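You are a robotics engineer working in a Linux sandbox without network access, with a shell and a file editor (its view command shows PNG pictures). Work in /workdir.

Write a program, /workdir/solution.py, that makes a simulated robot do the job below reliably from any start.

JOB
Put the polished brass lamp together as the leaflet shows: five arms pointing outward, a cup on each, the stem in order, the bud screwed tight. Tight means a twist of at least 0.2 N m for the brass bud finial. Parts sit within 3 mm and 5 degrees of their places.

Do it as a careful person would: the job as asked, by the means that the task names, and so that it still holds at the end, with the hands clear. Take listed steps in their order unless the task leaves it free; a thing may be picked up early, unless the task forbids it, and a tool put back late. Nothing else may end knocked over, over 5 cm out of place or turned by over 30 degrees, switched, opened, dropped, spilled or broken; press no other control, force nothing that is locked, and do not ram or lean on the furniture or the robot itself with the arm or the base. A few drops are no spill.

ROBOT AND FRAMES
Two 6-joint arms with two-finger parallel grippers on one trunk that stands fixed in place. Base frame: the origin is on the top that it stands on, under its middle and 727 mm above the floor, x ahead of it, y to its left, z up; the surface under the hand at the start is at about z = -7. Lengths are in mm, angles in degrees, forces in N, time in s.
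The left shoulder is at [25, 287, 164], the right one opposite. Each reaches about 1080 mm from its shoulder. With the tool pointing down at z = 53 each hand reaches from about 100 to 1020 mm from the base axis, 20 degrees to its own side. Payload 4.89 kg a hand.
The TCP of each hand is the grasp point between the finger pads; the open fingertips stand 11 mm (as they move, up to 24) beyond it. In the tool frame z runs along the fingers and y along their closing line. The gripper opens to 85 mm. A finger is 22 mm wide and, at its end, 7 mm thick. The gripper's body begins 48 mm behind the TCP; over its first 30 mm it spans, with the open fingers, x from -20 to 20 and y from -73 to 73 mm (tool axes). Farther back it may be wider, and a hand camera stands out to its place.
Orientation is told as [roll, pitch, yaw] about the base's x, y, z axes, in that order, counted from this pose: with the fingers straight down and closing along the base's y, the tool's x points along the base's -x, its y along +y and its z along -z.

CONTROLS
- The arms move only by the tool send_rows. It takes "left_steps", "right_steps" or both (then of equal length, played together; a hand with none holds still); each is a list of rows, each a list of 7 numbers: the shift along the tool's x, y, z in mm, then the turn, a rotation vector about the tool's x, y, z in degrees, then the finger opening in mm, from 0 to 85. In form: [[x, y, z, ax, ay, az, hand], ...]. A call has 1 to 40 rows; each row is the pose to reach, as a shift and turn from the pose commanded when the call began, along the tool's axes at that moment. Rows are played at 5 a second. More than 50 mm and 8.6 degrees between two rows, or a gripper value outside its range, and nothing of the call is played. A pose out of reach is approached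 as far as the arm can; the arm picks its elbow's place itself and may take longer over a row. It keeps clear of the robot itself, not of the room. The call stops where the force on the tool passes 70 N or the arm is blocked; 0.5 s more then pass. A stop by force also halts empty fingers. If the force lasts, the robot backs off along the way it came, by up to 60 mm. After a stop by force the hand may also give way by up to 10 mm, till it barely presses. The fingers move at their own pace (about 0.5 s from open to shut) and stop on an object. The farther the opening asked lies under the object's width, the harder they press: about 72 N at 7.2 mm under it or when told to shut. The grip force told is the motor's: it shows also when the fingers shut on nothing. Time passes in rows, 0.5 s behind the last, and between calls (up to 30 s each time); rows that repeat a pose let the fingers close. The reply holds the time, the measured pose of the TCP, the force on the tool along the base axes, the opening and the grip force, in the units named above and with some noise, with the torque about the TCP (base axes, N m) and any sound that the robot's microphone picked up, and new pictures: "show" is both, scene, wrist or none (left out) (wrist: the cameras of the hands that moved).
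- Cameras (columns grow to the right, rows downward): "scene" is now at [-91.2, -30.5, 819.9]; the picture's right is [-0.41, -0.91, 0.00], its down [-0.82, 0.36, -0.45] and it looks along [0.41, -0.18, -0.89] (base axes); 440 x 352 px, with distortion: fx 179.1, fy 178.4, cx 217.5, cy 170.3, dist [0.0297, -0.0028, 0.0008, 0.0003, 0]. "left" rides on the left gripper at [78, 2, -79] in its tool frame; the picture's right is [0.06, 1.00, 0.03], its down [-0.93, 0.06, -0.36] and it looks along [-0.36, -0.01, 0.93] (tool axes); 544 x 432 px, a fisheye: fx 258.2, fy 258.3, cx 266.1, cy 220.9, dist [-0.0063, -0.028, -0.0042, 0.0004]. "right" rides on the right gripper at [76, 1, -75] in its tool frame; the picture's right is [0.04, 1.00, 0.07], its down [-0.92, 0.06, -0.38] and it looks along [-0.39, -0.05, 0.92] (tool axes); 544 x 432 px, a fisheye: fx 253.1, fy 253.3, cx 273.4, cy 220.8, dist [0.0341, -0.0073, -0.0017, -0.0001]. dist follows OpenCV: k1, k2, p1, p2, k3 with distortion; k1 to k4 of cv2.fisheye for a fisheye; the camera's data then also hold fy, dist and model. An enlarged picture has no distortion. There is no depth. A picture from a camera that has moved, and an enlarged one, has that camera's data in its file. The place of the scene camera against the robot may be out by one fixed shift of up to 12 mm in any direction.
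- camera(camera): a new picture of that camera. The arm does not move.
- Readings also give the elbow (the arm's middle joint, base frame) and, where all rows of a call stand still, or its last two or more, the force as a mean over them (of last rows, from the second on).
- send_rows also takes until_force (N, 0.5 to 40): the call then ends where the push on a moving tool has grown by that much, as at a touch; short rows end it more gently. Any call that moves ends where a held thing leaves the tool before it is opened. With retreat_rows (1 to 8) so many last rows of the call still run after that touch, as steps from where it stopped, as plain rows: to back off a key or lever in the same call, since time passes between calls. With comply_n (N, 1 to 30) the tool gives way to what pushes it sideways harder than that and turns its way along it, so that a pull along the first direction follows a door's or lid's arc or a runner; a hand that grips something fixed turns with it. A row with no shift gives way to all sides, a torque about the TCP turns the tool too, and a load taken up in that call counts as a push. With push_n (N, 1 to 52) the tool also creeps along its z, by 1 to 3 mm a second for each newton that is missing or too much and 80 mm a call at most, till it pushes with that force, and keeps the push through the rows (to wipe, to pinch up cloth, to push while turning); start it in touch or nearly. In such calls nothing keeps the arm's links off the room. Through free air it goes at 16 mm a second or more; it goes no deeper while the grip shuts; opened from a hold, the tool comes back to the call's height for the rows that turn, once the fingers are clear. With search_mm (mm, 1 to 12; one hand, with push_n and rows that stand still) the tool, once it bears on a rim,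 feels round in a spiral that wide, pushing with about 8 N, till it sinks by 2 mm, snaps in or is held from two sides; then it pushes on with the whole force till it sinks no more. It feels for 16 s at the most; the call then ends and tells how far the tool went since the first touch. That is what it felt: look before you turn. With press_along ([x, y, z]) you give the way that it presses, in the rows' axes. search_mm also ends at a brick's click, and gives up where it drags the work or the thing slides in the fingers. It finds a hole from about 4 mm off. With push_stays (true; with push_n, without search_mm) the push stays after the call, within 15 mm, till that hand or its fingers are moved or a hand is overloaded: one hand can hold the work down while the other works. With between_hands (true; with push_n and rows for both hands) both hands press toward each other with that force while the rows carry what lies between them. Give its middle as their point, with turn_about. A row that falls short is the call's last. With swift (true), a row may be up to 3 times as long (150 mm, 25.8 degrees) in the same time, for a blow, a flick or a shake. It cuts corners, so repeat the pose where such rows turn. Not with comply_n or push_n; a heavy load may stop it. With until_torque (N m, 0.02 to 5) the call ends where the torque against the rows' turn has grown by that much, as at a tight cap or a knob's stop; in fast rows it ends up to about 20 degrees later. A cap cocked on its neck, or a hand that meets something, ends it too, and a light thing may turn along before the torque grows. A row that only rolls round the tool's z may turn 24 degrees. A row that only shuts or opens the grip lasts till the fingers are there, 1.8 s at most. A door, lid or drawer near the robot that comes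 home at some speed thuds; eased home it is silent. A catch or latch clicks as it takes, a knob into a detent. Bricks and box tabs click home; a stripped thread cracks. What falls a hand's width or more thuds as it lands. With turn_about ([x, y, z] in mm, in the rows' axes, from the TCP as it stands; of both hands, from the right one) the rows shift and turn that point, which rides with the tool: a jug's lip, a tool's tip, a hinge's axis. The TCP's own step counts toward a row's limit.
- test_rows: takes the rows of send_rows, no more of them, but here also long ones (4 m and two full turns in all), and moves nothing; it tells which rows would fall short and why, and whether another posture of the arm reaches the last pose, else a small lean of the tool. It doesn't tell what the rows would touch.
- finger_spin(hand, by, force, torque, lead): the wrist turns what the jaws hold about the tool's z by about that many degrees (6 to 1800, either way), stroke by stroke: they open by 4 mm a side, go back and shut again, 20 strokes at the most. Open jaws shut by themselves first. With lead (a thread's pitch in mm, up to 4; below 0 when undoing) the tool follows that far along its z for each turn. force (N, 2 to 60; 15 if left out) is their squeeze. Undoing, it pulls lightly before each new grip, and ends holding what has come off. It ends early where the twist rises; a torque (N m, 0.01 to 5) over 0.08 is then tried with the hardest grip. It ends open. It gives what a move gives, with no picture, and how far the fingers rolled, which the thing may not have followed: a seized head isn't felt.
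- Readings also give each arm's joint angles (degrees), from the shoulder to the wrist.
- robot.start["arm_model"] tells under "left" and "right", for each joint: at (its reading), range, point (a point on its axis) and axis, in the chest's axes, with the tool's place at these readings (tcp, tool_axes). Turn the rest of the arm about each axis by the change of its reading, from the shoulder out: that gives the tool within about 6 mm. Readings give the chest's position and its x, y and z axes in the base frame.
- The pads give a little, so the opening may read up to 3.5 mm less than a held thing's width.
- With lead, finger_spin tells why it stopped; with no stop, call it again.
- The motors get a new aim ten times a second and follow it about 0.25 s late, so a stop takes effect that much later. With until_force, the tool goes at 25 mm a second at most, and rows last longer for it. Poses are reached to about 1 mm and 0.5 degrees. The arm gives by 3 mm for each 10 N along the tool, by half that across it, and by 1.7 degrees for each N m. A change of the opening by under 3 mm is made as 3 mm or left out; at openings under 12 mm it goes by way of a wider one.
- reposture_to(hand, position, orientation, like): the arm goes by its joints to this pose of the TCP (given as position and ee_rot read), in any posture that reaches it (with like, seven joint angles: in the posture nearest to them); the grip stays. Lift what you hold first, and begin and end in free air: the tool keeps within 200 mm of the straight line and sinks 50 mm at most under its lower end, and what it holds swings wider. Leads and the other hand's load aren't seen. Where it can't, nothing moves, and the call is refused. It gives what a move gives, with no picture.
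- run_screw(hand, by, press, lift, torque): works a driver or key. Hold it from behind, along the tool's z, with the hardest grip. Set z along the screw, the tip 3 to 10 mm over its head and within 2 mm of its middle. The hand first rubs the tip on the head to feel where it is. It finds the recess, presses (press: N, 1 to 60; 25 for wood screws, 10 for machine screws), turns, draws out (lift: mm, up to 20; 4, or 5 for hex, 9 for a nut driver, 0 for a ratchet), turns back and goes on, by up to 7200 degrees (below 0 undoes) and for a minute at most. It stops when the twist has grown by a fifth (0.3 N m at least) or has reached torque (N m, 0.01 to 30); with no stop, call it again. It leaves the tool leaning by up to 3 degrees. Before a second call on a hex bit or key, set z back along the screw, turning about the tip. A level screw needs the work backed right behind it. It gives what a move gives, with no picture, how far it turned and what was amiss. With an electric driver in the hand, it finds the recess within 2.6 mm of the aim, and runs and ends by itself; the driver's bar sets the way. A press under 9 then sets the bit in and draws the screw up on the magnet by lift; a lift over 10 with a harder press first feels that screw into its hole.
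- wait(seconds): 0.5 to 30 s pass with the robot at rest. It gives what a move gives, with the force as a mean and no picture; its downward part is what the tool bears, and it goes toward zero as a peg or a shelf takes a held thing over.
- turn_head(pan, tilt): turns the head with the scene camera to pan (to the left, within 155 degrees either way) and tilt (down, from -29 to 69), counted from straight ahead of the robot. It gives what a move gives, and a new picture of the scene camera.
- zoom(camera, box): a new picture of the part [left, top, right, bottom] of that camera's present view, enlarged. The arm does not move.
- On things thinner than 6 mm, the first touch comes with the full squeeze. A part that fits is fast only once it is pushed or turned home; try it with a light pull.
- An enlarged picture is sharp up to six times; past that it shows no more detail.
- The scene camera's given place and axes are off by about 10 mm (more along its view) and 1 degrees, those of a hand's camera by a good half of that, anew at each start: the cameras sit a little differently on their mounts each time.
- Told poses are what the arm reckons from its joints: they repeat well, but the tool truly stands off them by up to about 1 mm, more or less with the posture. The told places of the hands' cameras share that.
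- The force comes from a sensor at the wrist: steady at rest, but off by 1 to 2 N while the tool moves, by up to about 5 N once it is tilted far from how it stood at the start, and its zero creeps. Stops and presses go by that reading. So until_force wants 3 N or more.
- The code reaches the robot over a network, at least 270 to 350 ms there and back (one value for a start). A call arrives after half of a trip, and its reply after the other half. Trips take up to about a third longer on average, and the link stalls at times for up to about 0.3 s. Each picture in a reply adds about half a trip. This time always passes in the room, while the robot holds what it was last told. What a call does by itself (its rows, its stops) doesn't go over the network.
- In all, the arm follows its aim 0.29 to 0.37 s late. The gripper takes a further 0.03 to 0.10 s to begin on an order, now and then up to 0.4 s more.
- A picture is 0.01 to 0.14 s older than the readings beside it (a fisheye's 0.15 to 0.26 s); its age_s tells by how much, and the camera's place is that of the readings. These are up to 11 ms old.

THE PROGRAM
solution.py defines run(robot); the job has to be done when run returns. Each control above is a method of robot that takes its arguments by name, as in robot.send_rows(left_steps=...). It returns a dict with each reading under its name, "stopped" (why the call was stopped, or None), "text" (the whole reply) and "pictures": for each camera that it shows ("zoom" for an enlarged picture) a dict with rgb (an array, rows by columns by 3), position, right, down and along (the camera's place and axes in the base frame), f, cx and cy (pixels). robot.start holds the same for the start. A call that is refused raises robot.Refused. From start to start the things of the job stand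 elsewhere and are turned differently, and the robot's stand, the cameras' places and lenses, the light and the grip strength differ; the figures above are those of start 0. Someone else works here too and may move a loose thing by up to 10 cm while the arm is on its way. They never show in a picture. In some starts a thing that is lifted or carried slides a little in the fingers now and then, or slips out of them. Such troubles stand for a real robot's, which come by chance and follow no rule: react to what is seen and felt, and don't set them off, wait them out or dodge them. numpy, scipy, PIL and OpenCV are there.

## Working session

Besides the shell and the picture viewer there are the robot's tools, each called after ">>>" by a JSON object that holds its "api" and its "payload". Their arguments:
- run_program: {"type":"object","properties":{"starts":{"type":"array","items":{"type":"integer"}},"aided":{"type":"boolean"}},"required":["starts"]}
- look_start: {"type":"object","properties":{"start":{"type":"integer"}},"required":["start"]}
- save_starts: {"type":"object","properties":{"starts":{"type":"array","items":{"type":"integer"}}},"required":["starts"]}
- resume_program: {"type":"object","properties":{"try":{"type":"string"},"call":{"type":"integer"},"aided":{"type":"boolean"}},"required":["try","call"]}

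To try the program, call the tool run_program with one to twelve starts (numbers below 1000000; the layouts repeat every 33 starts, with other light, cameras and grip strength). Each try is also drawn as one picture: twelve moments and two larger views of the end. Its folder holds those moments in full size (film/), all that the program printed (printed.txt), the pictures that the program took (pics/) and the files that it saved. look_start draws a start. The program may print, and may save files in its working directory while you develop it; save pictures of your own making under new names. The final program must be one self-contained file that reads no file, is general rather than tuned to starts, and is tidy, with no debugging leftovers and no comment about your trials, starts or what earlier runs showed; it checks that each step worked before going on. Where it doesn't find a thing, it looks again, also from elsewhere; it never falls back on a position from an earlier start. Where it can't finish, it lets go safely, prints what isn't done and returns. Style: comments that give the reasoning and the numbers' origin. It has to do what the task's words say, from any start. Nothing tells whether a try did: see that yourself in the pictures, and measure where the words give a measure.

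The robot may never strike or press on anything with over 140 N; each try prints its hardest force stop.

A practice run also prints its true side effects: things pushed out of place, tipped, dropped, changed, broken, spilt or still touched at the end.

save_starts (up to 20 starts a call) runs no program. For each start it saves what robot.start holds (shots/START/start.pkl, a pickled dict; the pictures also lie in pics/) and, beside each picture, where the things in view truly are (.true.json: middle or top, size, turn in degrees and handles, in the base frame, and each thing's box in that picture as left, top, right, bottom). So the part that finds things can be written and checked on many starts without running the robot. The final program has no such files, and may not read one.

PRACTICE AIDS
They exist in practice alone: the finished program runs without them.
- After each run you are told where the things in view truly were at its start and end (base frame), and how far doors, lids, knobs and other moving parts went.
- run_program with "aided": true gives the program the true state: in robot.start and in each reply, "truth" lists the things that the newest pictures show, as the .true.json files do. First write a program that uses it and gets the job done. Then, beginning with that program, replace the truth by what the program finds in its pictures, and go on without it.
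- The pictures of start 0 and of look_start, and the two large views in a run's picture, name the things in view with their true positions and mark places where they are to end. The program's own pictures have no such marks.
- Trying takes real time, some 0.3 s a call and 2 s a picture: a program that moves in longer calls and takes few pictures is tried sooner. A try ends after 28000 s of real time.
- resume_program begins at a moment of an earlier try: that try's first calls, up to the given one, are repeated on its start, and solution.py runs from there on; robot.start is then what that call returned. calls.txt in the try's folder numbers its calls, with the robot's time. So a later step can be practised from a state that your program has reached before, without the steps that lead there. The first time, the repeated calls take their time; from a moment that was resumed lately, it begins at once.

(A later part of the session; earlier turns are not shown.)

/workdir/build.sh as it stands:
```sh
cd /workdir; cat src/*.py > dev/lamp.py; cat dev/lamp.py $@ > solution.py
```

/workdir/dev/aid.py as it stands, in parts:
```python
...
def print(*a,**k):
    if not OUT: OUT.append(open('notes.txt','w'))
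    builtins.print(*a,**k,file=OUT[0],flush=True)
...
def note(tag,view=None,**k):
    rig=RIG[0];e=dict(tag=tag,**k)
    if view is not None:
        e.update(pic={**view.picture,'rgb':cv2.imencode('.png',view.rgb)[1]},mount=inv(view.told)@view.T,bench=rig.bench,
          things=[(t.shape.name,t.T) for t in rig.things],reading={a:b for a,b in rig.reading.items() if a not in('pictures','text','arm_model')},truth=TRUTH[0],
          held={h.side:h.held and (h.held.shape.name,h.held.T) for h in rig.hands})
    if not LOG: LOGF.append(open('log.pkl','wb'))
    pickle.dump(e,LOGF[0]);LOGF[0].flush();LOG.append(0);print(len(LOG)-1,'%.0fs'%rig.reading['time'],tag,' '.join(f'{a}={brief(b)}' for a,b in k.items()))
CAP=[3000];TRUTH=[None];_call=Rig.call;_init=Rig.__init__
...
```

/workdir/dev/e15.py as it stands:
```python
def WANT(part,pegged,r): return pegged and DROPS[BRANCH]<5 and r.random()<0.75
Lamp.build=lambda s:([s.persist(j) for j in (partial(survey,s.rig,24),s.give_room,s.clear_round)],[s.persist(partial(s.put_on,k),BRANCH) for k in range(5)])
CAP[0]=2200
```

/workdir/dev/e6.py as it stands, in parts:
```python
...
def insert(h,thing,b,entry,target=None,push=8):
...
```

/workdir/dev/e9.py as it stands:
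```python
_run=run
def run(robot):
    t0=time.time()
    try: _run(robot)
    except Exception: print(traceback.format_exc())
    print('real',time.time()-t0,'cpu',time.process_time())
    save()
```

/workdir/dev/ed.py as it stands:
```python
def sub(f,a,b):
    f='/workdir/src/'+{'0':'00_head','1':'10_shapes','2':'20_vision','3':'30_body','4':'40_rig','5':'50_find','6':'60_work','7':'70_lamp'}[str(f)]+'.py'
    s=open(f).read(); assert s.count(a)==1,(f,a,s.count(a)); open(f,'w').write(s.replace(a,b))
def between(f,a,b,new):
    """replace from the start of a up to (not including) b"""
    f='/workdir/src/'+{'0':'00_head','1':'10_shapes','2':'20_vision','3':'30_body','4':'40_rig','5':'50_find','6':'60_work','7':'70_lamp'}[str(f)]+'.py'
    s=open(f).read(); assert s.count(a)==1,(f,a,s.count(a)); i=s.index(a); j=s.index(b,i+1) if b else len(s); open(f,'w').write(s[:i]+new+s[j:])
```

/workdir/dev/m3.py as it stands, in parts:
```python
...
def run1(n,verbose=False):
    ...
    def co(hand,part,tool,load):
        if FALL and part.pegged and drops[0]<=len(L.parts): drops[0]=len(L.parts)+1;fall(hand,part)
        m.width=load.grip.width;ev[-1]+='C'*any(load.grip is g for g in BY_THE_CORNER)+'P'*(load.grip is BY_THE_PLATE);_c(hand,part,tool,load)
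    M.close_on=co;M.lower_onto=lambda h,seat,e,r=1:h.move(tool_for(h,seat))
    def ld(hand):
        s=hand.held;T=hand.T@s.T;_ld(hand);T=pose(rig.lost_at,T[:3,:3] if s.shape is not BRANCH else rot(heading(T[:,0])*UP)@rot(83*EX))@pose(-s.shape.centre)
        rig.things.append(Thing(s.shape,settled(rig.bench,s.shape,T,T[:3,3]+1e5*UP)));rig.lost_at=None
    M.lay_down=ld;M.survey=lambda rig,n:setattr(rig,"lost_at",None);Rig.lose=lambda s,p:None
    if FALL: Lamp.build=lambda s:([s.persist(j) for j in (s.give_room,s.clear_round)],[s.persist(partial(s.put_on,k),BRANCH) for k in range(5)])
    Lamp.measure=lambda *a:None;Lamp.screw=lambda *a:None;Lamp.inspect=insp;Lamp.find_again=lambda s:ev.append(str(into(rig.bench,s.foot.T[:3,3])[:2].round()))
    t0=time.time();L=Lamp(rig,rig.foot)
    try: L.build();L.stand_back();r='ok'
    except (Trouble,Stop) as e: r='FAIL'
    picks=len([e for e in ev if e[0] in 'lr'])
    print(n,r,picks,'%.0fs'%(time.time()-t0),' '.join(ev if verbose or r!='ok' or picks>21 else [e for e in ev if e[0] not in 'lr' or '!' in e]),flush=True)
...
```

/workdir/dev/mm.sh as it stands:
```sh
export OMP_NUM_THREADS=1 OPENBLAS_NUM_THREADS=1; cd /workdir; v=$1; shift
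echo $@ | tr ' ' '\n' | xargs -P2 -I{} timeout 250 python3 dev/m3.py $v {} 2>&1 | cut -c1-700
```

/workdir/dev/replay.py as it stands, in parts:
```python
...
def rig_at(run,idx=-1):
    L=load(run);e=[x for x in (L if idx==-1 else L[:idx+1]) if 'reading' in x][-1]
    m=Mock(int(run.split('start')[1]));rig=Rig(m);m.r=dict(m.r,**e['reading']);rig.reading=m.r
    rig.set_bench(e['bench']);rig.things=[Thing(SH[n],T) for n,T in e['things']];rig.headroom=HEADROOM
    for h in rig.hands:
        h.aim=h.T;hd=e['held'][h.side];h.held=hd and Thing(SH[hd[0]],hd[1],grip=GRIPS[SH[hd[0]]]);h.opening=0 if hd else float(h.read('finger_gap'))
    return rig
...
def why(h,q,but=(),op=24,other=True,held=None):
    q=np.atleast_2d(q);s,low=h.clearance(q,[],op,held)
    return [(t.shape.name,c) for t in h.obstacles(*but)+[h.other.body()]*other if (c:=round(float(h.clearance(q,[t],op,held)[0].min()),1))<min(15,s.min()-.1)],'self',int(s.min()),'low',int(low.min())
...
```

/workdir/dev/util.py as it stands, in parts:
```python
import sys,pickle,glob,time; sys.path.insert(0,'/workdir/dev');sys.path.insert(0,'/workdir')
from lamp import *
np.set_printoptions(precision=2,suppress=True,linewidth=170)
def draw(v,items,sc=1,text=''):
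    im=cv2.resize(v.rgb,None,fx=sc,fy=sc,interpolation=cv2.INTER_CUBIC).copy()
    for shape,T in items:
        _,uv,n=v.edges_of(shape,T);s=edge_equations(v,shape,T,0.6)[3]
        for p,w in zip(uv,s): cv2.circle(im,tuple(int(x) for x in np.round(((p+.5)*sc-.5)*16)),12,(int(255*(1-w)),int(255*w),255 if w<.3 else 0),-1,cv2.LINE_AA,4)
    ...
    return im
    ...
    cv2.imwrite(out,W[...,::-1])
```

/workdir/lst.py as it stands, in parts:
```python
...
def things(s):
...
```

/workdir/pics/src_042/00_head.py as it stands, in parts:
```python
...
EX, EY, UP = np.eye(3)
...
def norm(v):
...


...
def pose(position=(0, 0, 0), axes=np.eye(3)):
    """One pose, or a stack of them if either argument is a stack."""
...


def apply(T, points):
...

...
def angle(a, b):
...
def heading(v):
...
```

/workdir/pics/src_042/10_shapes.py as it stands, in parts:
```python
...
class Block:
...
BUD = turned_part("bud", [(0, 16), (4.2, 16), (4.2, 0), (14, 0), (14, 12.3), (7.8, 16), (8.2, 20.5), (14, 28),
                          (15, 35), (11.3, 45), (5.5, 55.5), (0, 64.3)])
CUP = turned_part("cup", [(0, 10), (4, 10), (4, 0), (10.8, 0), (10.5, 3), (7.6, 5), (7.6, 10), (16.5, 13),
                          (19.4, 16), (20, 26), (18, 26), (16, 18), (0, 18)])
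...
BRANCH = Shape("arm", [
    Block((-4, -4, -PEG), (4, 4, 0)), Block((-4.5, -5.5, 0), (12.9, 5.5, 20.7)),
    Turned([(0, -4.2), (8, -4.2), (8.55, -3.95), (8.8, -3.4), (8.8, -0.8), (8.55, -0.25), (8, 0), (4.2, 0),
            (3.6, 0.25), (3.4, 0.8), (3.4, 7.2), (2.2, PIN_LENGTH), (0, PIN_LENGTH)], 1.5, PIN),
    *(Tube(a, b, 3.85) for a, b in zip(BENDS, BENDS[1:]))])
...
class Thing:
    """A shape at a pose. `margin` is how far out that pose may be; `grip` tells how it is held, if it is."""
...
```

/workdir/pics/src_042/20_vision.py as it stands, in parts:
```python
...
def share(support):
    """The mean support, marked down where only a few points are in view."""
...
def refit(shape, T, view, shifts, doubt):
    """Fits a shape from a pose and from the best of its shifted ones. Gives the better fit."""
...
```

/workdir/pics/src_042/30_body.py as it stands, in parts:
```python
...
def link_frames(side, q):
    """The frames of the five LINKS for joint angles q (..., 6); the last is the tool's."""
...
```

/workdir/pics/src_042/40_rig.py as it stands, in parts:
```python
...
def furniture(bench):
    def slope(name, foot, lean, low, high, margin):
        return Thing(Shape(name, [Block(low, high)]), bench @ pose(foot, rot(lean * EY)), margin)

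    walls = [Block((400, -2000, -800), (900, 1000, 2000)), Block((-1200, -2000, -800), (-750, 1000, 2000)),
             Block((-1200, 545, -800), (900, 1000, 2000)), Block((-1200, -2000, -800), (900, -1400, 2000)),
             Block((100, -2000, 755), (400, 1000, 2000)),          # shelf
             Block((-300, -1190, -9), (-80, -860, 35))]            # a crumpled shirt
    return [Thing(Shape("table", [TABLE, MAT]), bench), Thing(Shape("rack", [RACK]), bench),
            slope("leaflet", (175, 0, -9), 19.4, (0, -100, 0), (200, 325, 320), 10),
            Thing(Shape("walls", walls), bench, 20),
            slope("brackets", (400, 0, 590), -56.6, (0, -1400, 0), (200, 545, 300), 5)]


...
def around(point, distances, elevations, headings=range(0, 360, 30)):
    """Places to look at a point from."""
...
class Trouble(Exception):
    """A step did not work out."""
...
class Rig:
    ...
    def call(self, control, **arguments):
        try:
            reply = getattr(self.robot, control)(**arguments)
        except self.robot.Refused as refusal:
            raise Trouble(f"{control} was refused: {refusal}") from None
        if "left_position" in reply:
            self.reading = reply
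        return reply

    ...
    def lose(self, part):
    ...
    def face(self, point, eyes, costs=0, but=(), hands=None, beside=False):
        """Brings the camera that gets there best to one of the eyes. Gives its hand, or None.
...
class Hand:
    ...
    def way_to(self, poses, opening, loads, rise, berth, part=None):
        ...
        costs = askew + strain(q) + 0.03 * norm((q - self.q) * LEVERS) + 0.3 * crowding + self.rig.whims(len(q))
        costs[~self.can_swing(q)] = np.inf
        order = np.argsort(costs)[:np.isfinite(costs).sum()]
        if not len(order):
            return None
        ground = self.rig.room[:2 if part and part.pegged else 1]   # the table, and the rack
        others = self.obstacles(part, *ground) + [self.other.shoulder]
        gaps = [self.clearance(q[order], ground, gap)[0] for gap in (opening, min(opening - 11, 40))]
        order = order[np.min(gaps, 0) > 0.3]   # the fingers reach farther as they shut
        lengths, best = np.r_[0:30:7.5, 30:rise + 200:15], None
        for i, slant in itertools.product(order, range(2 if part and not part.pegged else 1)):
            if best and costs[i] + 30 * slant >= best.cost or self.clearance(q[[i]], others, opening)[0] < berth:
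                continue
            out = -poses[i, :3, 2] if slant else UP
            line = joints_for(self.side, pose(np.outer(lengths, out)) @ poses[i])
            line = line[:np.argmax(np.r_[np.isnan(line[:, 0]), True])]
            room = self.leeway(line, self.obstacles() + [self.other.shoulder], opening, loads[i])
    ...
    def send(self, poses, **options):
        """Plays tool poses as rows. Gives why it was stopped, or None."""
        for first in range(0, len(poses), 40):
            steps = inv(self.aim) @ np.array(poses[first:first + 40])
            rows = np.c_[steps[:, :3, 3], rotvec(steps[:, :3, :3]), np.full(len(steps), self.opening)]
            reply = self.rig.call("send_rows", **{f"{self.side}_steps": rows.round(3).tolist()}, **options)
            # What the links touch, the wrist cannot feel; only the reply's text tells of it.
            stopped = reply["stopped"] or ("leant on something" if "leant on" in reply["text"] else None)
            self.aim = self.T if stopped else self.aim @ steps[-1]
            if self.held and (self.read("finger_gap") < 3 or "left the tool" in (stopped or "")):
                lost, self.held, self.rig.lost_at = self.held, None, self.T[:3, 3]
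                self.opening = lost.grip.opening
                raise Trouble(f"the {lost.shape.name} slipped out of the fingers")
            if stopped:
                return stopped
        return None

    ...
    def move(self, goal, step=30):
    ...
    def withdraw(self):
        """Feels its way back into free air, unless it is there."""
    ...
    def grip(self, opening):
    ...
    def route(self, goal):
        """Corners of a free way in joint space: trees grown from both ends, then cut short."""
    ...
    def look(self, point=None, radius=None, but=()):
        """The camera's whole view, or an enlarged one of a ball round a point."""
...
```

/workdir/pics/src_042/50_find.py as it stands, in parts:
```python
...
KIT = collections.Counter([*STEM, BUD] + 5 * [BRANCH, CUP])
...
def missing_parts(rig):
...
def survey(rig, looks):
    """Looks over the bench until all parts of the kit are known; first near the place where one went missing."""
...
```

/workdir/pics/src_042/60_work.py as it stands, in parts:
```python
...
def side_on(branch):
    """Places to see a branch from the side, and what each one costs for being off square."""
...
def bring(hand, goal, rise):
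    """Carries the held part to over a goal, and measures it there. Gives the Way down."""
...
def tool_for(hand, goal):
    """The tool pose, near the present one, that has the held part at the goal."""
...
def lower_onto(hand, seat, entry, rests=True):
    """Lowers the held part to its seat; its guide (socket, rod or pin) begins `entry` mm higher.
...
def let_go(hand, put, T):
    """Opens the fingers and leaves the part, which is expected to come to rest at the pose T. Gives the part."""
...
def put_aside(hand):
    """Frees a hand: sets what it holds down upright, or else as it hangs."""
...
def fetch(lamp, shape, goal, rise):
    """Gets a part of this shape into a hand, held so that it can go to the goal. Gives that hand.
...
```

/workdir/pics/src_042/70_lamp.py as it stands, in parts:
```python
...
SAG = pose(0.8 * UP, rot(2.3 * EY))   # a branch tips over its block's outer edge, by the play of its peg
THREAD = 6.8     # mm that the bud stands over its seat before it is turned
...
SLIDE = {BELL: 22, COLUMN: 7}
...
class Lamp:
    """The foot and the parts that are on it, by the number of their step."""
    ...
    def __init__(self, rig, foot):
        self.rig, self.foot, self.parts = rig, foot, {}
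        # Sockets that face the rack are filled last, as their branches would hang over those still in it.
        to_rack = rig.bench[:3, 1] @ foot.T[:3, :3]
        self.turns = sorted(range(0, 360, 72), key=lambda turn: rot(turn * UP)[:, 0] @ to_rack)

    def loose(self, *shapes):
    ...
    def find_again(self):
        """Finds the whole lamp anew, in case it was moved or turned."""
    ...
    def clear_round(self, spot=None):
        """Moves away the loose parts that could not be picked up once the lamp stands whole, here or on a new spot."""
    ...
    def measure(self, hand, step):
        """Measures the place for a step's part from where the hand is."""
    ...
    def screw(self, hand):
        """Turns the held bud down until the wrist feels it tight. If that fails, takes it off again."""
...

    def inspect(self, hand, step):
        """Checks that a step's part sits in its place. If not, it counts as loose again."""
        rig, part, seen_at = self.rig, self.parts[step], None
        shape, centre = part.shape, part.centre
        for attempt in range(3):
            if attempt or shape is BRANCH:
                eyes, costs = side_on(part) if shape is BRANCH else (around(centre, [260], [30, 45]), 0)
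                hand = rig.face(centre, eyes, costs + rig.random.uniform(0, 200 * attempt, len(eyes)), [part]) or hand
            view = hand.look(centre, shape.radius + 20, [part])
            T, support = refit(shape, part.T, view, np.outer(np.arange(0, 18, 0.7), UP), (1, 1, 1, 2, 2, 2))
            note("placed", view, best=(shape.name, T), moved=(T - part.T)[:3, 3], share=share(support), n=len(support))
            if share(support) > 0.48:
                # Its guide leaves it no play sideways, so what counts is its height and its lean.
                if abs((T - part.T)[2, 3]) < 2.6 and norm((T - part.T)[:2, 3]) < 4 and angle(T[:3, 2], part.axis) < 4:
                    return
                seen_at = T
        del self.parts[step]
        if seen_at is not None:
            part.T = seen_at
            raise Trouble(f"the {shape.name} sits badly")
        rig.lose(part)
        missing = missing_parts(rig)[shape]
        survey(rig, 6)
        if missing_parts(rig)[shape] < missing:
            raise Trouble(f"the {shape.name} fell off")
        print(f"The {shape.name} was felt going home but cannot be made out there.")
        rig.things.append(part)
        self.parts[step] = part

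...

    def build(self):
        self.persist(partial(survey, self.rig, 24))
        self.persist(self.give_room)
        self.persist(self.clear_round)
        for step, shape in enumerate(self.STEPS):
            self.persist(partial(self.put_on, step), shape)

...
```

```bash
cd /workdir && python3 - <<'E'
import sys;sys.path.insert(0,'dev')
from ed import *
sub(4,"Block((100, -2000, 755), (400, 1000, 2000)),          # shelf","Block((45, -2000, 760), (400, 1000, 2000)),           # shelf")
sub(4,"order = order[np.min(gaps, 0) > 0.3]   # the fingers","order = order[np.min(gaps, 0) > min(berth, 0.3)]   # the fingers")
sub(7,"""        self.rig, self.foot, self.parts = rig, foot, {}
""","""        self.rig, self.foot, self.parts = rig, foot, {}
        self.fetched = None   # a part in hand that is held as its seat requires
""")
between(7,"    def inspect(self, hand, step):","    def build(self):",'''    def search_guide(self, step):
        """Looks for a step's missing part along its guide, which it may have dropped onto."""
        rig, shape, (seat, entry) = self.rig, self.STEPS[step], self.seat(step)
        home, heights = Thing(shape, seat @ SAG if shape is BRANCH else seat), np.arange(0, entry + 3, 0.7)
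        middle = home.centre + entry / 2 * UP
        eyes, costs = side_on(home) if shape is BRANCH else (around(middle, [300], [25, 40]), 0)
        for _ in range(2 * (step not in self.parts and shape in missing_parts(rig))):
            if hand := rig.face(middle, eyes, costs + rig.random.uniform(0, 300, len(eyes)), [self.foot]):
                view = hand.look(middle, shape.radius + entry / 2 + 20)
                T, support = refit(shape, home.T, view, np.outer(heights, UP), (1, 1, 1, 2, 2, 2))
                note("guide", view, best=(shape.name, T), moved=(T - home.T)[:3, 3], share=share(support), n=len(support))
                if share(support) > 0.58:   # a bare guide gets up to half of the support
                    if shape is not BUD and norm((T - home.T)[:3, 3]) < 3:
                        self.parts[step] = home
                    return rig.things.append(self.parts.get(step, Thing(shape, T)))

    def inspect(self, hand, step):
        """Checks that a step's part sits in its place. If not, it counts as loose again."""
        rig, part, seen_at = self.rig, self.parts[step], None
        shape, centre = part.shape, part.centre
        for attempt in range(3):
            if attempt or shape is BRANCH:
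                eyes, costs = side_on(part) if shape is BRANCH else (around(centre, [260], [30, 45]), 0)
                hand = rig.face(centre, eyes, costs + rig.random.uniform(0, 200 * attempt, len(eyes)), [part]) or hand
            view = hand.look(centre, shape.radius + 20, [part])
            T, support = refit(shape, part.T, view, np.outer(np.arange(0, 18, 0.7), UP), (1, 1, 1, 2, 2, 2))
            note("placed", view, best=(shape.name, T), moved=(T - part.T)[:3, 3], share=share(support), n=len(support))
            if share(support) > 0.48:
                # Its guide leaves it no play sideways, so what counts is its height and its lean.
                if abs((T - part.T)[2, 3]) < 2.6 and norm((T - part.T)[:2, 3]) < 4 and angle(T[:3, 2], part.axis) < 4:
                    return
                seen_at = T
        del self.parts[step]
        if seen_at is not None:
            part.T = seen_at
            raise Trouble(f"the {shape.name} sits badly")
        rig.lose(part)
        missing = missing_parts(rig)[shape]
        survey(rig, 6)
        self.search_guide(step)
        if missing_parts(rig)[shape] < missing:
            raise Trouble(f"the {shape.name} was not seen where it was let go")
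        print(f"The {shape.name} was felt going home but cannot be made out there.")
        rig.things.append(part)
        self.parts[step] = part

    def put_on(self, step):
        rig, shape, (seat, entry) = self.rig, self.STEPS[step], self.seat(step)
        hand = next((hand for hand in rig.hands if hand.held), rig.workers[0])
        if step not in self.parts:   # else it is there already, and only the check is left
            short = THREAD if shape is BUD else SLIDE.get(shape, 0)
            goal, rise = seat @ pose(short * UP), entry - short + 28
            if not hand.held:
                hand = fetch(self, shape, goal, rise)
                self.fetched = hand.held
            put = bring(hand, goal, rise)
            if shape is BUD and norm(apply(hand.held.T, np.outer((0, BUD.height), UP))[:, :2]).max() > 4:
                raise Trouble("the bud has slid off the axis that the wrist turns about")
            self.measure(hand, step)
            seat = self.seat(step)[0]
            lower_onto(hand, seat @ pose(short * UP), entry - short, shape not in SLIDE)
            if shape is BUD:
                self.screw(hand)
            self.parts[step] = let_go(hand, put, seat @ SAG if shape is BRANCH else seat)
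            hand.withdraw()
        if shape is BUD:   # its turns and its twist have shown that it is home, but may have moved the lamp
            self.find_again()
        else:
            self.inspect(hand, step)

    def persist(self, job, step=None):
        """Does a job, such as a step, and after trouble tries it other ways."""
        rig, shape = self.rig, None if step is None else self.STEPS[step]
        for attempt in range(14):
            rig.whim, kept, self.fetched = 60 * min(attempt, 5), self.fetched, None   # it gets one more try in hand
            try:
                for hand in rig.hands:
                    hand.withdraw()
                    if hand.held and hand.held is not kept:
                        put_aside(hand)
                if rig.lost_at is not None or missing_parts(rig)[shape] and not self.loose(shape):
                    rig.call("wait", seconds=3)   # for what has fallen to settle
                    if shape:
                        self.search_guide(step)
                    survey(rig, 16 if attempt < 5 else 5)
                    if shape is BRANCH and attempt < 3:
                        self.clear_round()
                return job()
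            except Trouble as trouble:
                print(f"Trouble: {trouble}.")
        raise Trouble("it failed too often")

''')
sub(7,"""        for step, shape in enumerate(self.STEPS):
            self.persist(partial(self.put_on, step), shape)""","""        for step in range(len(self.STEPS)):
            self.persist(partial(self.put_on, step), step)""")
E
sed -i 's/partial(s.put_on,k),BRANCH/partial(s.put_on,k),k/' dev/e15.py; grep -n "persist" dev/m3.py dev/e1[0-9].py | cut -c1-200
```

```text
dev/m3.py:53:    if FALL: Lamp.build=lambda s:([s.persist(j) for j in (s.give_room,s.clear_round)],[s.persist(partial(s.put_on,k),BRANCH) for k in range(5)])
dev/e15.py:2:Lamp.build=lambda s:([s.persist(j) for j in (partial(survey,s.rig,24),s.give_room,s.clear_round)],[s.persist(partial(s.put_on,k),k) for k in range(5)])
```

```bash
cd /workdir && sed -i 's/partial(s.put_on,k),BRANCH/partial(s.put_on,k),k/' dev/m3.py && python3 - <<'E'
import sys;sys.path.insert(0,'dev')
from ed import *
sub(4,"                self.opening = lost.grip.opening\n","                self.grip(lost.grip.opening - 2)\n")
E
cat > dev/e17.py <<'E'
# stress: look at bare guides, and drop parts over them
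_lo=lower_onto;RNG=[];DONE=set();STEP=[None];_po=Lamp.put_on
def put_on(self,step):
    rig=self.rig
    if not RNG: RNG.append(np.random.default_rng(int(abs(sum(rig.robot.start['left_position']))*10)))
    if STEP[0]!=step:
        STEP[0]=step
        global missing_parts
        mp=missing_parts;missing_parts=lambda rig:KIT;things,parts=list(rig.things),dict(self.parts)
        print('BARE')
        try: self.search_guide(step)
        finally: missing_parts=mp;rig.things,self.parts=things,parts;print('BARE END')
    _po(self,step)
Lamp.put_on=put_on
def lower_onto(hand,seat,entry,rests=True):
    if STEP[0] not in DONE and seat[2,3]>80:
        DONE.add(STEP[0]);r=RNG[0];shape=hand.held.shape
        if r.random()<(0.4 if shape in(BRANCH,CUP) else 0.9):
            h=entry+r.uniform(0.5,4);hand.move(pose(h*UP)@tool_for(hand,seat),20)
            lost,hand.held,hand.rig.lost_at=hand.held,None,hand.T[:3,3];hand.grip(lost.grip.opening-2)
            raise Trouble(f'DROPPED {lost.shape.name} from {h-entry:.0f}')
    return _lo(hand,seat,entry,rests)
CAP[0]=3000
E
sh build.sh dev/aid.py dev/e17.py dev/e9.py; (time sh dev/mm.sh q 16 0 5 12) 2>&1 | tail -12
```

```text
0 ok 18 52s - ('right', [104, -16, 106, 69, 131, 84], ([('trunk', 14.1)], 'self', 57, 'low', 331), [80, 23, 91, 61, 130, 108], ([('robot arm', 13.7)], 'self', 50, 'low', 159), 'other', [52, 6, 87, 93, 108, 119]) [  13. -182.]
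16 FAIL 16 75s - rarm28 rarm28 rarm28 rarm28 rarm28 ('left', [0, -45, 90, 45, 89, 0], ([('robot arm', 1.8)], 'self', 60, 'low', 376), [60, 0, 45, 45, 90, 0], ([], 'self', 60, 'low', 501), 'other', [80, 24, 88, 79, 136, 123]) rbell38 lball38 rcolum20 rbowl0 rcolla0 rbud43 rbud0 [  -5. -171.] rcup0 lcup0 rcup0 lcup0 ('left', [59, 0, 44, 44, 90, 0], ([], 'self', 60, 'low', 501), [2, -32, 145, 112, 90, 3], ([], 'self', 60, 'low', 101), 'other', [42, -20, 129, 110, 90, 13])
12 ok 17 40s - [-133. -237.]
5 ok 17 65s - [ -54. -247.]

real	1m58.385s
user	3m50.421s
sys	0m1.588s
```

```bash
cd /workdir && cat dev/m3.py; sh dev/mm.sh v 16 | cut -c1-400 | tail -20
```

```text
# kinematic mock of the whole build with perfect perception
from replay import *
import lamp as M
_route=Hand.route;_c=M.close_on
_ld=M.lay_down;FALL=sys.argv[1]=='f'
class Stop(Exception): pass
def run1(n,verbose=False):
    rig=rig_true(n%33);m=rig.robot;ev=["-"]
    for s in KIT-collections.Counter(t.shape for t in rig.things):
        spot=free_spots(rig,s,rot(88*EX) if s is BUD else None)[3];rig.things.append(Thing(s,pose(spot[:3,3],rot(n*77.*UP)@spot[:3,:3])))
    def route(h,goal):
        try: return _route(h,goal)
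        except NoWay:
            ev.append(str((h.side,h.q.astype(int).tolist(),why(h,h.q),goal.astype(int).tolist(),why(h,goal),'other',h.other.q.astype(int).tolist())));dump(rig,n)
            if sum(e[0]=='(' for e in ev)>1: raise Stop
            raise
    Hand.route=route
    def nt(tag,view=None,**k):
        if tag=='pick': ev.append(k['side'][0]+k['part'][:5]+'%d'%(180-angle(k['T'][:3,2],UP)+.5)+('!%d'%k['cost'] if k['cost']>600 else '')+'!ROUGH'*(k['pitch'] is None))
        if tag=='lifted': ev.append('FOOT')
    def mh(h):
        if h.held.shape is BRANCH:
            t=Thing(BRANCH,h.T@h.held.T)
            if not rig.face(t.centre,*side_on(t),hands=[h.other],beside=True): ev.append('NOSIDE')
        return True
    def insp(s,h,step):
        p=s.parts[step]
        if p.shape is BRANCH and not rig.face(p.centre,*side_on(p),[p]): ev.append('NOINSP')
    rig.holes={i:pose(t.T[:3,3],axes_along(UP,t.T[:3,0])) for i,t in enumerate(rig.things) if t.shape is BRANCH}
    r=np.random.default_rng(n);drops=[0]
    def fall(hand,t):
        k=r.integers(3);H=pose(t.T[:3,3],axes_along(UP,t.T[:3,0]));ev[-1]='| K%d'%k;rig.forget(t);t=Thing(BRANCH,H@STANCES[1])
        for _ in range(200*(k>0)):
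            sg=r.choice([-1,1])
            if k==1: T=H@pose((10,-sg*r.uniform(8,18),8),rot(sg*r.uniform(0,20)*UP)@rot(25*EY)@rot(sg*80*EX))
            else:
                T=pose(t.centre+np.r_[r.uniform(-60,60,2),0],rot(r.uniform(0,360)*UP)@rot(sg*83*EX))@pose(-BRANCH.centre);T=settled(rig.bench,BRANCH,T,T[:3,3]+1e5*UP)
            if all(o.distance(Thing(BRANCH,T).skin).min()+o.margin>(-3 if k==1 else 0) for o in rig.things+rig.room[1:3]): t.T=T;break
        rig.things.append(t);rig.lost_at=t.centre;raise Trouble('DROP')
    def pr(s):
        if 'DROP' in s: return
        ev.append('<'+s[9:]+'>');dump(rig,n)
        if sum(e[0]=='<' for e in ev)>1: raise Stop
    M.note=nt;M.look_again=lambda h,p:np.zeros(3);M.measure_held=mh;M.print=pr
    def co(hand,part,tool,load):
        if FALL and part.pegged and drops[0]<=len(L.parts): drops[0]=len(L.parts)+1;fall(hand,part)
        m.width=load.grip.width;ev[-1]+='C'*any(load.grip is g for g in BY_THE_CORNER)+'P'*(load.grip is BY_THE_PLATE);_c(hand,part,tool,load)
    M.close_on=co;M.lower_onto=lambda h,seat,e,r=1:h.move(tool_for(h,seat))
    def ld(hand):
        s=hand.held;T=hand.T@s.T;_ld(hand);T=pose(rig.lost_at,T[:3,:3] if s.shape is not BRANCH else rot(heading(T[:,0])*UP)@rot(83*EX))@pose(-s.shape.centre)
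        rig.things.append(Thing(s.shape,settled(rig.bench,s.shape,T,T[:3,3]+1e5*UP)));rig.lost_at=None
    M.lay_down=ld;M.survey=lambda rig,n:setattr(rig,"lost_at",None);Rig.lose=lambda s,p:None
    if FALL: Lamp.build=lambda s:([s.persist(j) for j in (s.give_room,s.clear_round)],[s.persist(partial(s.put_on,k),k) for k in range(5)])
    Lamp.measure=lambda *a:None;Lamp.screw=lambda *a:None;Lamp.inspect=insp;Lamp.find_again=lambda s:ev.append(str(into(rig.bench,s.foot.T[:3,3])[:2].round()))
    t0=time.time();L=Lamp(rig,rig.foot)
    try: L.build();L.stand_back();r='ok'
    except (Trouble,Stop) as e: r='FAIL'
    picks=len([e for e in ev if e[0] in 'lr'])
    print(n,r,picks,'%.0fs'%(time.time()-t0),' '.join(ev if verbose or r!='ok' or picks>21 else [e for e in ev if e[0] not in 'lr' or '!' in e]),flush=True)
for n in sys.argv[2:]: run1(int(n),sys.argv[1] in 'vf')
16 FAIL 16 81s - rarm28 rarm28 rarm28 rarm28 rarm28 ('left', [0, -45, 90, 45, 89, 0], ([('robot arm', 1.8)], 'self', 60, 'low', 376), [60, 0, 45, 45, 90, 0], ([], 'self', 60, 'low', 501), 'other', [80, 24, 88, 79, 136, 123]) rbell38 lball38 rcolum20 rbowl0 rcolla0 rbud43 rbud0 [  -5. -171.] rcup0 lcup0 rcup0 lcup0 ('left', [59, 0, 44, 44, 90, 0], ([], 'self', 60, 'low', 501), [2, -32, 145, 112, 90
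```

```bash
cd /workdir && cat > dev/t49.py <<'E'
import sys;sys.path.insert(0,'dev')
from replay import *
np.set_printoptions(precision=1,suppress=True,linewidth=170)
rig=rig_at('mock_start16');l,r=rig.hands;print(l.q,r.q,rig.bench[:3,3],heading(rig.bench[:,0]))
g=np.array([2,-32,145,112,90,3.])
for q in np.linspace(l.q,g,12): print(q,link_frames('left',q[None])[-1][0,:3,3],why(l,q,op=50))
for k in range(4):
    t=time.time()
    try: print(np.array(l.route(g)))
    except NoWay: print('no')
    print(time.time()-t)
E
python3 dev/t49.py; nproc; head -12 dev/logs.py
```

```text
[60.  0. 45. 45. 90. -0.] [ 42.4 -21.  129.3 110.4  90.7  13.4] [280.4 110.    4. ] 12.362492415714312
[60.  0. 45. 45. 90. -0.] [132.5  26.3 624.3] ([], 'self', 60, 'low', 501)
[54.7 -2.9 54.1 51.1 90.   0.3] [172.   29.5 592.1] ([('walls', -2.1)], 'self', 60, 'low', 500)
[49.5 -5.8 63.2 57.2 90.   0.5] [209.3  39.4 556. ] ([('walls', -27.5)], 'self', 60, 'low', 498)
[44.2 -8.7 72.3 63.3 90.   0.8] [242.9  55.4 516.3] ([('walls', -49.8)], 'self', 60, 'low', 491)
[ 38.9 -11.6  81.4  69.4  90.    1.1] [271.9  76.8 473.6] ([('walls', -39.0)], 'self', 60, 'low', 448)
[ 33.6 -14.5  90.5  75.5  90.    1.4] [295.1 102.6 428.1] ([('walls', 1.5)], 'self', 60, 'low', 403)
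[ 28.4 -17.5  99.5  81.5  90.    1.6] [311.8 131.8 380.5] ([], 'self', 60, 'low', 355)
[ 23.1 -20.4 108.6  87.6  90.    1.9] [321.3 162.9 331.3] ([], 'self', 60, 'low', 306)
[ 17.8 -23.3 117.7  93.7  90.    2.2] [323.5 194.6 280.8] ([], 'self', 60, 'low', 255)
[ 12.5 -26.2 126.8  99.8  90.    2.5] [318.1 225.3 229.7] ([], 'self', 60, 'low', 204)
[  7.3 -29.1 135.9 105.9  90.    2.7] [305.7 253.6 178.5] ([], 'self', 60, 'low', 153)
[  2. -32. 145. 112.  90.   3.] [286.6 278.  127.6] ([], 'self', 60, 'low', 102)
[[ 60.    0.   45.   45.   90.   -0. ]
 [ 57.9 -11.9  81.8  66.4 115.7 -37.6]
 [ 50.5 -11.2  86.4  82.1 102.3  -1.8]
 [ 29.8 -17.8 104.   89.8  91.8   6.7]
 [  2.  -32.  145.  112.   90.    3. ]]
4.903798818588257
[[ 60.    0.   45.   45.   90.   -0. ]
 [ 23.3 -19.7  42.3  30.1  86.5  -2.5]
 [  4.6 -37.7  84.6  70.8  93.4  37.1]
 [ -0.3 -43.1 108.1  93.4 126.3  22.6]
 [  2.  -32.  145.  112.   90.    3. ]]
2.399062156677246
[[ 60.    0.   45.   45.   90.   -0. ]
 [ 65.   -0.4  73.2  16.8  62.  -73.5]
 [  2.  -32.  145.  112.   90.    3. ]]
7.265065908432007
[[ 60.    0.   45.   45.   90.   -0. ]
 [ 43.6 -10.4  46.7   3.6  77.1  73.6]
 [ 16.7 -23.6  61.9  12.6  94.2 115.5]
 [  5.  -39.1  94.9  29.3  67.2  34.8]
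 [  2.  -32.  145.  112.   90.    3. ]]
3.8517658710479736
2
from util import *
import lamp
SH={s.name:s for s in (FOOT,BRANCH,CUP,BELL,BALL,COLUMN,BOWL,COLLAR,BUD)}
KIND={'branch lamp foot':FOOT,'brass lamp arm':BRANCH,'small oil cup':CUP,'brass bell piece':BELL,'brass ball piece':BALL,'brass column':COLUMN,'large oil bowl':BOWL,'brass collar':COLLAR,'brass bud finial':BUD}
NOTES=[]
lamp.note=lambda tag,view=None,**k:NOTES.append(dict(tag=tag,**k))
def load(run):
    f=open(glob.glob(f'/workdir/runs/{run}/log.pkl')[0],'rb');L=[]
    try:
        while True: L.append(pickle.load(f))
    except (EOFError,pickle.UnpicklingError): return L[0] if isinstance(L[0],list) else L
class FakeRig:
```

```bash
cd /workdir && (sh dev/mm.sh q $(seq 0 32) > pics/mock_a.txt 2>&1 &) ; echo started
```

```text
started
```

>>> {"api": "run_program", "payload": {"starts": [3316,3321,3322,3325]}}

```text
start 3316: the program ran to its end; ended at 2522 s after 765 calls; force stops 0; side effects: lamp bud on the floor; picture: runs/045_start3316/film.png
truly, at the start (base frame, mm): branch lamp foot middle [312.0, -58.0, 137.0], turned -66.0 degrees; brass lamp arm middle [171.0, 86.0, 41.0], turned 102.0 degrees; brass lamp arm middle [226.0, 98.0, 41.0], turned 102.0 degrees; brass lamp arm middle [280.0, 110.0, 41.0], turned 102.0 degrees; brass lamp arm middle [335.0, 122.0, 41.0], turned 102.0 degrees; brass lamp arm middle [390.0, 134.0, 41.0], turned 102.0 degrees; small oil cup middle [80.0, 218.0, 10.0], turned 171.0 degrees; small oil cup middle [204.0, 211.0, 17.0], turned 118.0 degrees; small oil cup middle [374.0, 303.0, 17.0], turned -131.0 degrees; small oil cup middle [287.0, 276.0, 17.0], turned -149.0 degrees; small oil cup middle [460.0, -230.0, 17.0],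 turned -9.0 degrees; brass bell piece middle [251.0, -380.0, 17.0], turned -152.0 degrees; brass ball piece middle [322.0, 204.0, 18.0], turned 34.0 degrees; brass column middle [329.0, -436.0, 30.0], turned 117.0 degrees; large oil bowl middle [364.0, -502.0, 21.0], turned -167.0 degrees; brass collar middle [343.0, -235.0, 12.0], turned 135.0 degrees
truly, at the end (base frame, mm): branch lamp foot middle [312.0, -58.0, 137.0], turned -66.0 degrees; brass lamp arm middle [248.0, -86.0, 105.0], turned -156.0 degrees; brass lamp arm middle [380.0, -73.0, 105.0], turned -12.0 degrees; brass lamp arm middle [319.0, -127.0, 105.0], turned -84.0 degrees; brass lamp arm middle [280.0, 110.0, 41.0], turned 102.0 degrees; brass lamp arm middle [347.0, 2.0, 105.0], turned 60.0 degrees; small oil cup middle [80.0, 218.0, 10.0], turned 171.0 degrees; small oil cup middle [204.0, 211.0, 17.0], turned 118.0 degrees; small oil cup middle [374.0, 303.0, 17.0], turned -131.0 degrees; small oil cup middle [287.0, 276.0, 17.0], turned -149.0 degrees; small oil cup middle [460.0, -230.0, 17.0], turned -9.0 degrees; brass bell piece middle [251.0, -380.0, 17.0], turned -152.0 degrees; brass ball piece middle [322.0, 204.0, 18.0], turned 34.0 degrees; brass column middle [329.0, -436.0, 30.0], turned 117.0 degrees; large oil bowl middle [364.0, -501.0, 21.0], turned -167.0 degrees; brass collar middle [343.0, -235.0, 12.0], turned 135.0 degrees

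start 3321: the program ran to its end; ended at 1511 s after 547 calls; force stops 5, the hardest at 107 N; side effects: none; picture: runs/045_start3321/film.png
truly, at the start (base frame, mm): branch lamp foot middle [167.0, 18.0, 141.0], turned -41.0 degrees; brass lamp arm middle [160.0, 176.0, 45.0], turned 96.0 degrees; brass lamp arm middle [215.0, 182.0, 45.0], turned 96.0 degrees; brass lamp arm middle [271.0, 188.0, 46.0], turned 96.0 degrees; brass lamp arm middle [327.0, 194.0, 45.0], turned 96.0 degrees; brass lamp arm middle [382.0, 200.0, 46.0], turned 96.0 degrees; small oil cup middle [128.0, 302.0, 21.0], turned -75.0 degrees; small oil cup middle [177.0, 331.0, 21.0], turned -160.0 degrees; small oil cup middle [277.0, 271.0, 21.0], turned -92.0 degrees; small oil cup middle [305.0, 351.0, 21.0], turned 147.0 degrees; small oil cup middle [365.0, -258.0, 21.0], turned -84.0 degrees; brass bell piece middle [157.0, -284.0, 17.0], turned 159.0 degrees; brass ball piece middle [364.0, 366.0, 22.0], turned 132.0 degrees; brass column middle [453.0, -278.0, 34.0], turned 67.0 degrees; large oil bowl middle [274.0, -317.0, 25.0], turned 18.0 degrees; brass collar middle [199.0, -166.0, 16.0], turned -35.0 degrees
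truly, at the end (base frame, mm): branch lamp foot middle [387.0, 18.0, 91.0], turned 164.0 degrees; brass lamp arm middle [385.0, 55.0, 155.0], turned 62.0 degrees; brass lamp arm middle [448.0, 60.0, 101.0], turned 11.0 degrees; brass lamp arm middle [317.0, 40.0, 110.0], turned -173.0 degrees; brass lamp arm middle [336.0, 32.0, 38.0], turned -164.0 degrees; small oil cup middle [128.0, 303.0, 21.0], turned -75.0 degrees; small oil cup middle [177.0, 332.0, 21.0], turned -160.0 degrees; small oil cup middle [277.0, 272.0, 21.0], turned -92.0 degrees; small oil cup middle [305.0, 352.0, 21.0], turned 147.0 degrees; small oil cup middle [365.0, -257.0, 21.0], turned -84.0 degrees; brass bell piece middle [384.0, 39.0, 87.0], turned 7.0 degrees; brass ball piece middle [388.0, 13.0, 91.0], turned 29.0 degrees; brass column middle [394.0, -26.0, 96.0], turned -133.0 degrees; large oil bowl middle [401.0, -69.0, 101.0], turned 3.0 degrees; brass collar middle [412.0, -124.0, 16.0], turned -122.0 degrees; brass bud finial middle [443.0, -96.0, 22.0], turned 118.0 degrees

start 3322: the program ran to its end; ended at 3017 s after 895 calls; force stops 1, the hardest at 79 N; side effects: none; picture: runs/045_start3322/film.png
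truly, at the start (base frame, mm): branch lamp foot middle [247.0, -57.0, 134.0], turned -70.0 degrees; brass lamp arm middle [108.0, 122.0, 38.0], turned 102.0 degrees; brass lamp arm middle [163.0, 133.0, 38.0], turned 102.0 degrees; brass lamp arm middle [218.0, 144.0, 38.0], turned 102.0 degrees; brass lamp arm middle [272.0, 156.0, 38.0], turned 102.0 degrees; brass lamp arm middle [327.0, 167.0, 38.0], turned 102.0 degrees; small oil cup middle [73.0, 226.0, 14.0], turned -63.0 degrees; small oil cup middle [50.0, 81.0, 7.0], turned 93.0 degrees; small oil cup middle [108.0, 2.0, 14.0], turned -103.0 degrees; small oil cup middle [434.0, -190.0, 14.0], turned -11.0 degrees; small oil cup middle [184.0, 250.0, 14.0], turned 46.0 degrees; brass ball piece middle [287.0, 323.0, 15.0], turned -53.0 degrees; brass column middle [215.0, -230.0, 27.0], turned -14.0 degrees; large oil bowl middle [467.0, -331.0, 18.0], turned 101.0 degrees; brass collar middle [390.0, -444.0, 9.0], turned 5.0 degrees; brass bud finial middle [180.0, -176.0, 15.0], turned -15.0 degrees
truly, at the end (base frame, mm): branch lamp foot middle [247.0, -58.0, 134.0], turned -70.0 degrees; brass lamp arm middle [181.0, -81.0, 102.0], turned -160.0 degrees; brass lamp arm middle [203.0, -1.0, 108.0], turned 128.0 degrees; brass lamp arm middle [313.0, -77.0, 102.0], turned -16.0 degrees; brass lamp arm middle [285.0, 0.0, 102.0], turned 56.0 degrees; small oil cup middle [73.0, 226.0, 14.0], turned -63.0 degrees; small oil cup middle [160.0, 124.0, 16.0], turned -53.0 degrees; small oil cup middle [593.0, -431.0, 5.0], turned 173.0 degrees; small oil cup middle [434.0, -190.0, 14.0], turned -11.0 degrees; small oil cup middle [184.0, 250.0, 14.0], turned 46.0 degrees; brass bell piece middle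 [188.0, -341.0, 14.0], turned -104.0 degrees; brass ball piece middle [287.0, 323.0, 15.0], turned -53.0 degrees; brass column middle [216.0, -230.0, 27.0], turned -14.0 degrees; large oil bowl middle [467.0, -331.0, 18.0], turned 101.0 degrees; brass collar middle [390.0, -444.0, 9.0], turned 5.0 degrees; brass bud finial middle [475.0, -69.0, 6.0], turned -15.0 degrees

start 3325: the program ran to its end; ended at 1536 s after 635 calls; force stops 5, the hardest at 105 N; side effects: none; picture: runs/045_start3325/film.png
truly, at the start (base frame, mm): branch lamp foot middle [337.0, -51.0, 141.0], turned 3.0 degrees; brass lamp arm middle [171.0, 108.0, 45.0], turned 101.0 degrees; brass lamp arm middle [226.0, 119.0, 45.0], turned 101.0 degrees; brass lamp arm middle [281.0, 130.0, 45.0], turned 101.0 degrees; brass lamp arm middle [336.0, 140.0, 45.0], turned 101.0 degrees; brass lamp arm middle [391.0, 151.0, 45.0], turned 101.0 degrees; small oil cup middle [39.0, 211.0, 12.0], turned 145.0 degrees; small oil cup middle [355.0, 312.0, 21.0], turned -123.0 degrees; small oil cup middle [287.0, 216.0, 21.0], turned -71.0 degrees; small oil cup middle [327.0, -453.0, 21.0], turned -159.0 degrees; small oil cup middle [388.0, 245.0, 21.0], turned -56.0 degrees; brass bell piece middle [222.0, 299.0, 21.0], turned 132.0 degrees; brass ball piece middle [526.0, -51.0, 13.0], turned -18.0 degrees; brass column middle [251.0, -305.0, 34.0], turned -106.0 degrees; large oil bowl middle [403.0, -416.0, 25.0], turned -102.0 degrees; brass collar middle [328.0, -370.0, 16.0], turned 177.0 degrees
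truly, at the end (base frame, mm): branch lamp foot middle [366.0, -392.0, 97.0], turned 144.0 degrees; brass lamp arm middle [346.0, -429.0, 159.0], turned -120.0 degrees; brass lamp arm middle [408.0, -453.0, 110.0], turned -31.0 degrees; brass lamp arm middle [395.0, -428.0, 40.0], turned -12.0 degrees; brass lamp arm middle [318.0, -389.0, 40.0], turned 140.0 degrees; brass lamp arm middle [292.0, -390.0, 110.0], turned 154.0 degrees; small oil cup middle [39.0, 211.0, 12.0], turned 145.0 degrees; small oil cup middle [356.0, 312.0, 21.0], turned -123.0 degrees; small oil cup middle [287.0, 216.0, 21.0], turned -71.0 degrees; small oil cup middle [328.0, -453.0, 21.0], turned -159.0 degrees; small oil cup middle [389.0, 245.0, 21.0], turned -56.0 degrees; brass bell piece middle [355.0, -411.0, 93.0], turned -25.0 degrees; brass ball piece middle [368.0, -388.0, 97.0], turned 137.0 degrees; brass column middle [387.0, -354.0, 104.0], turned 152.0 degrees; large oil bowl middle [407.0, -316.0, 112.0], turned 85.0 degrees; brass collar middle [419.0, -295.0, 116.0], turned -21.0 degrees
```

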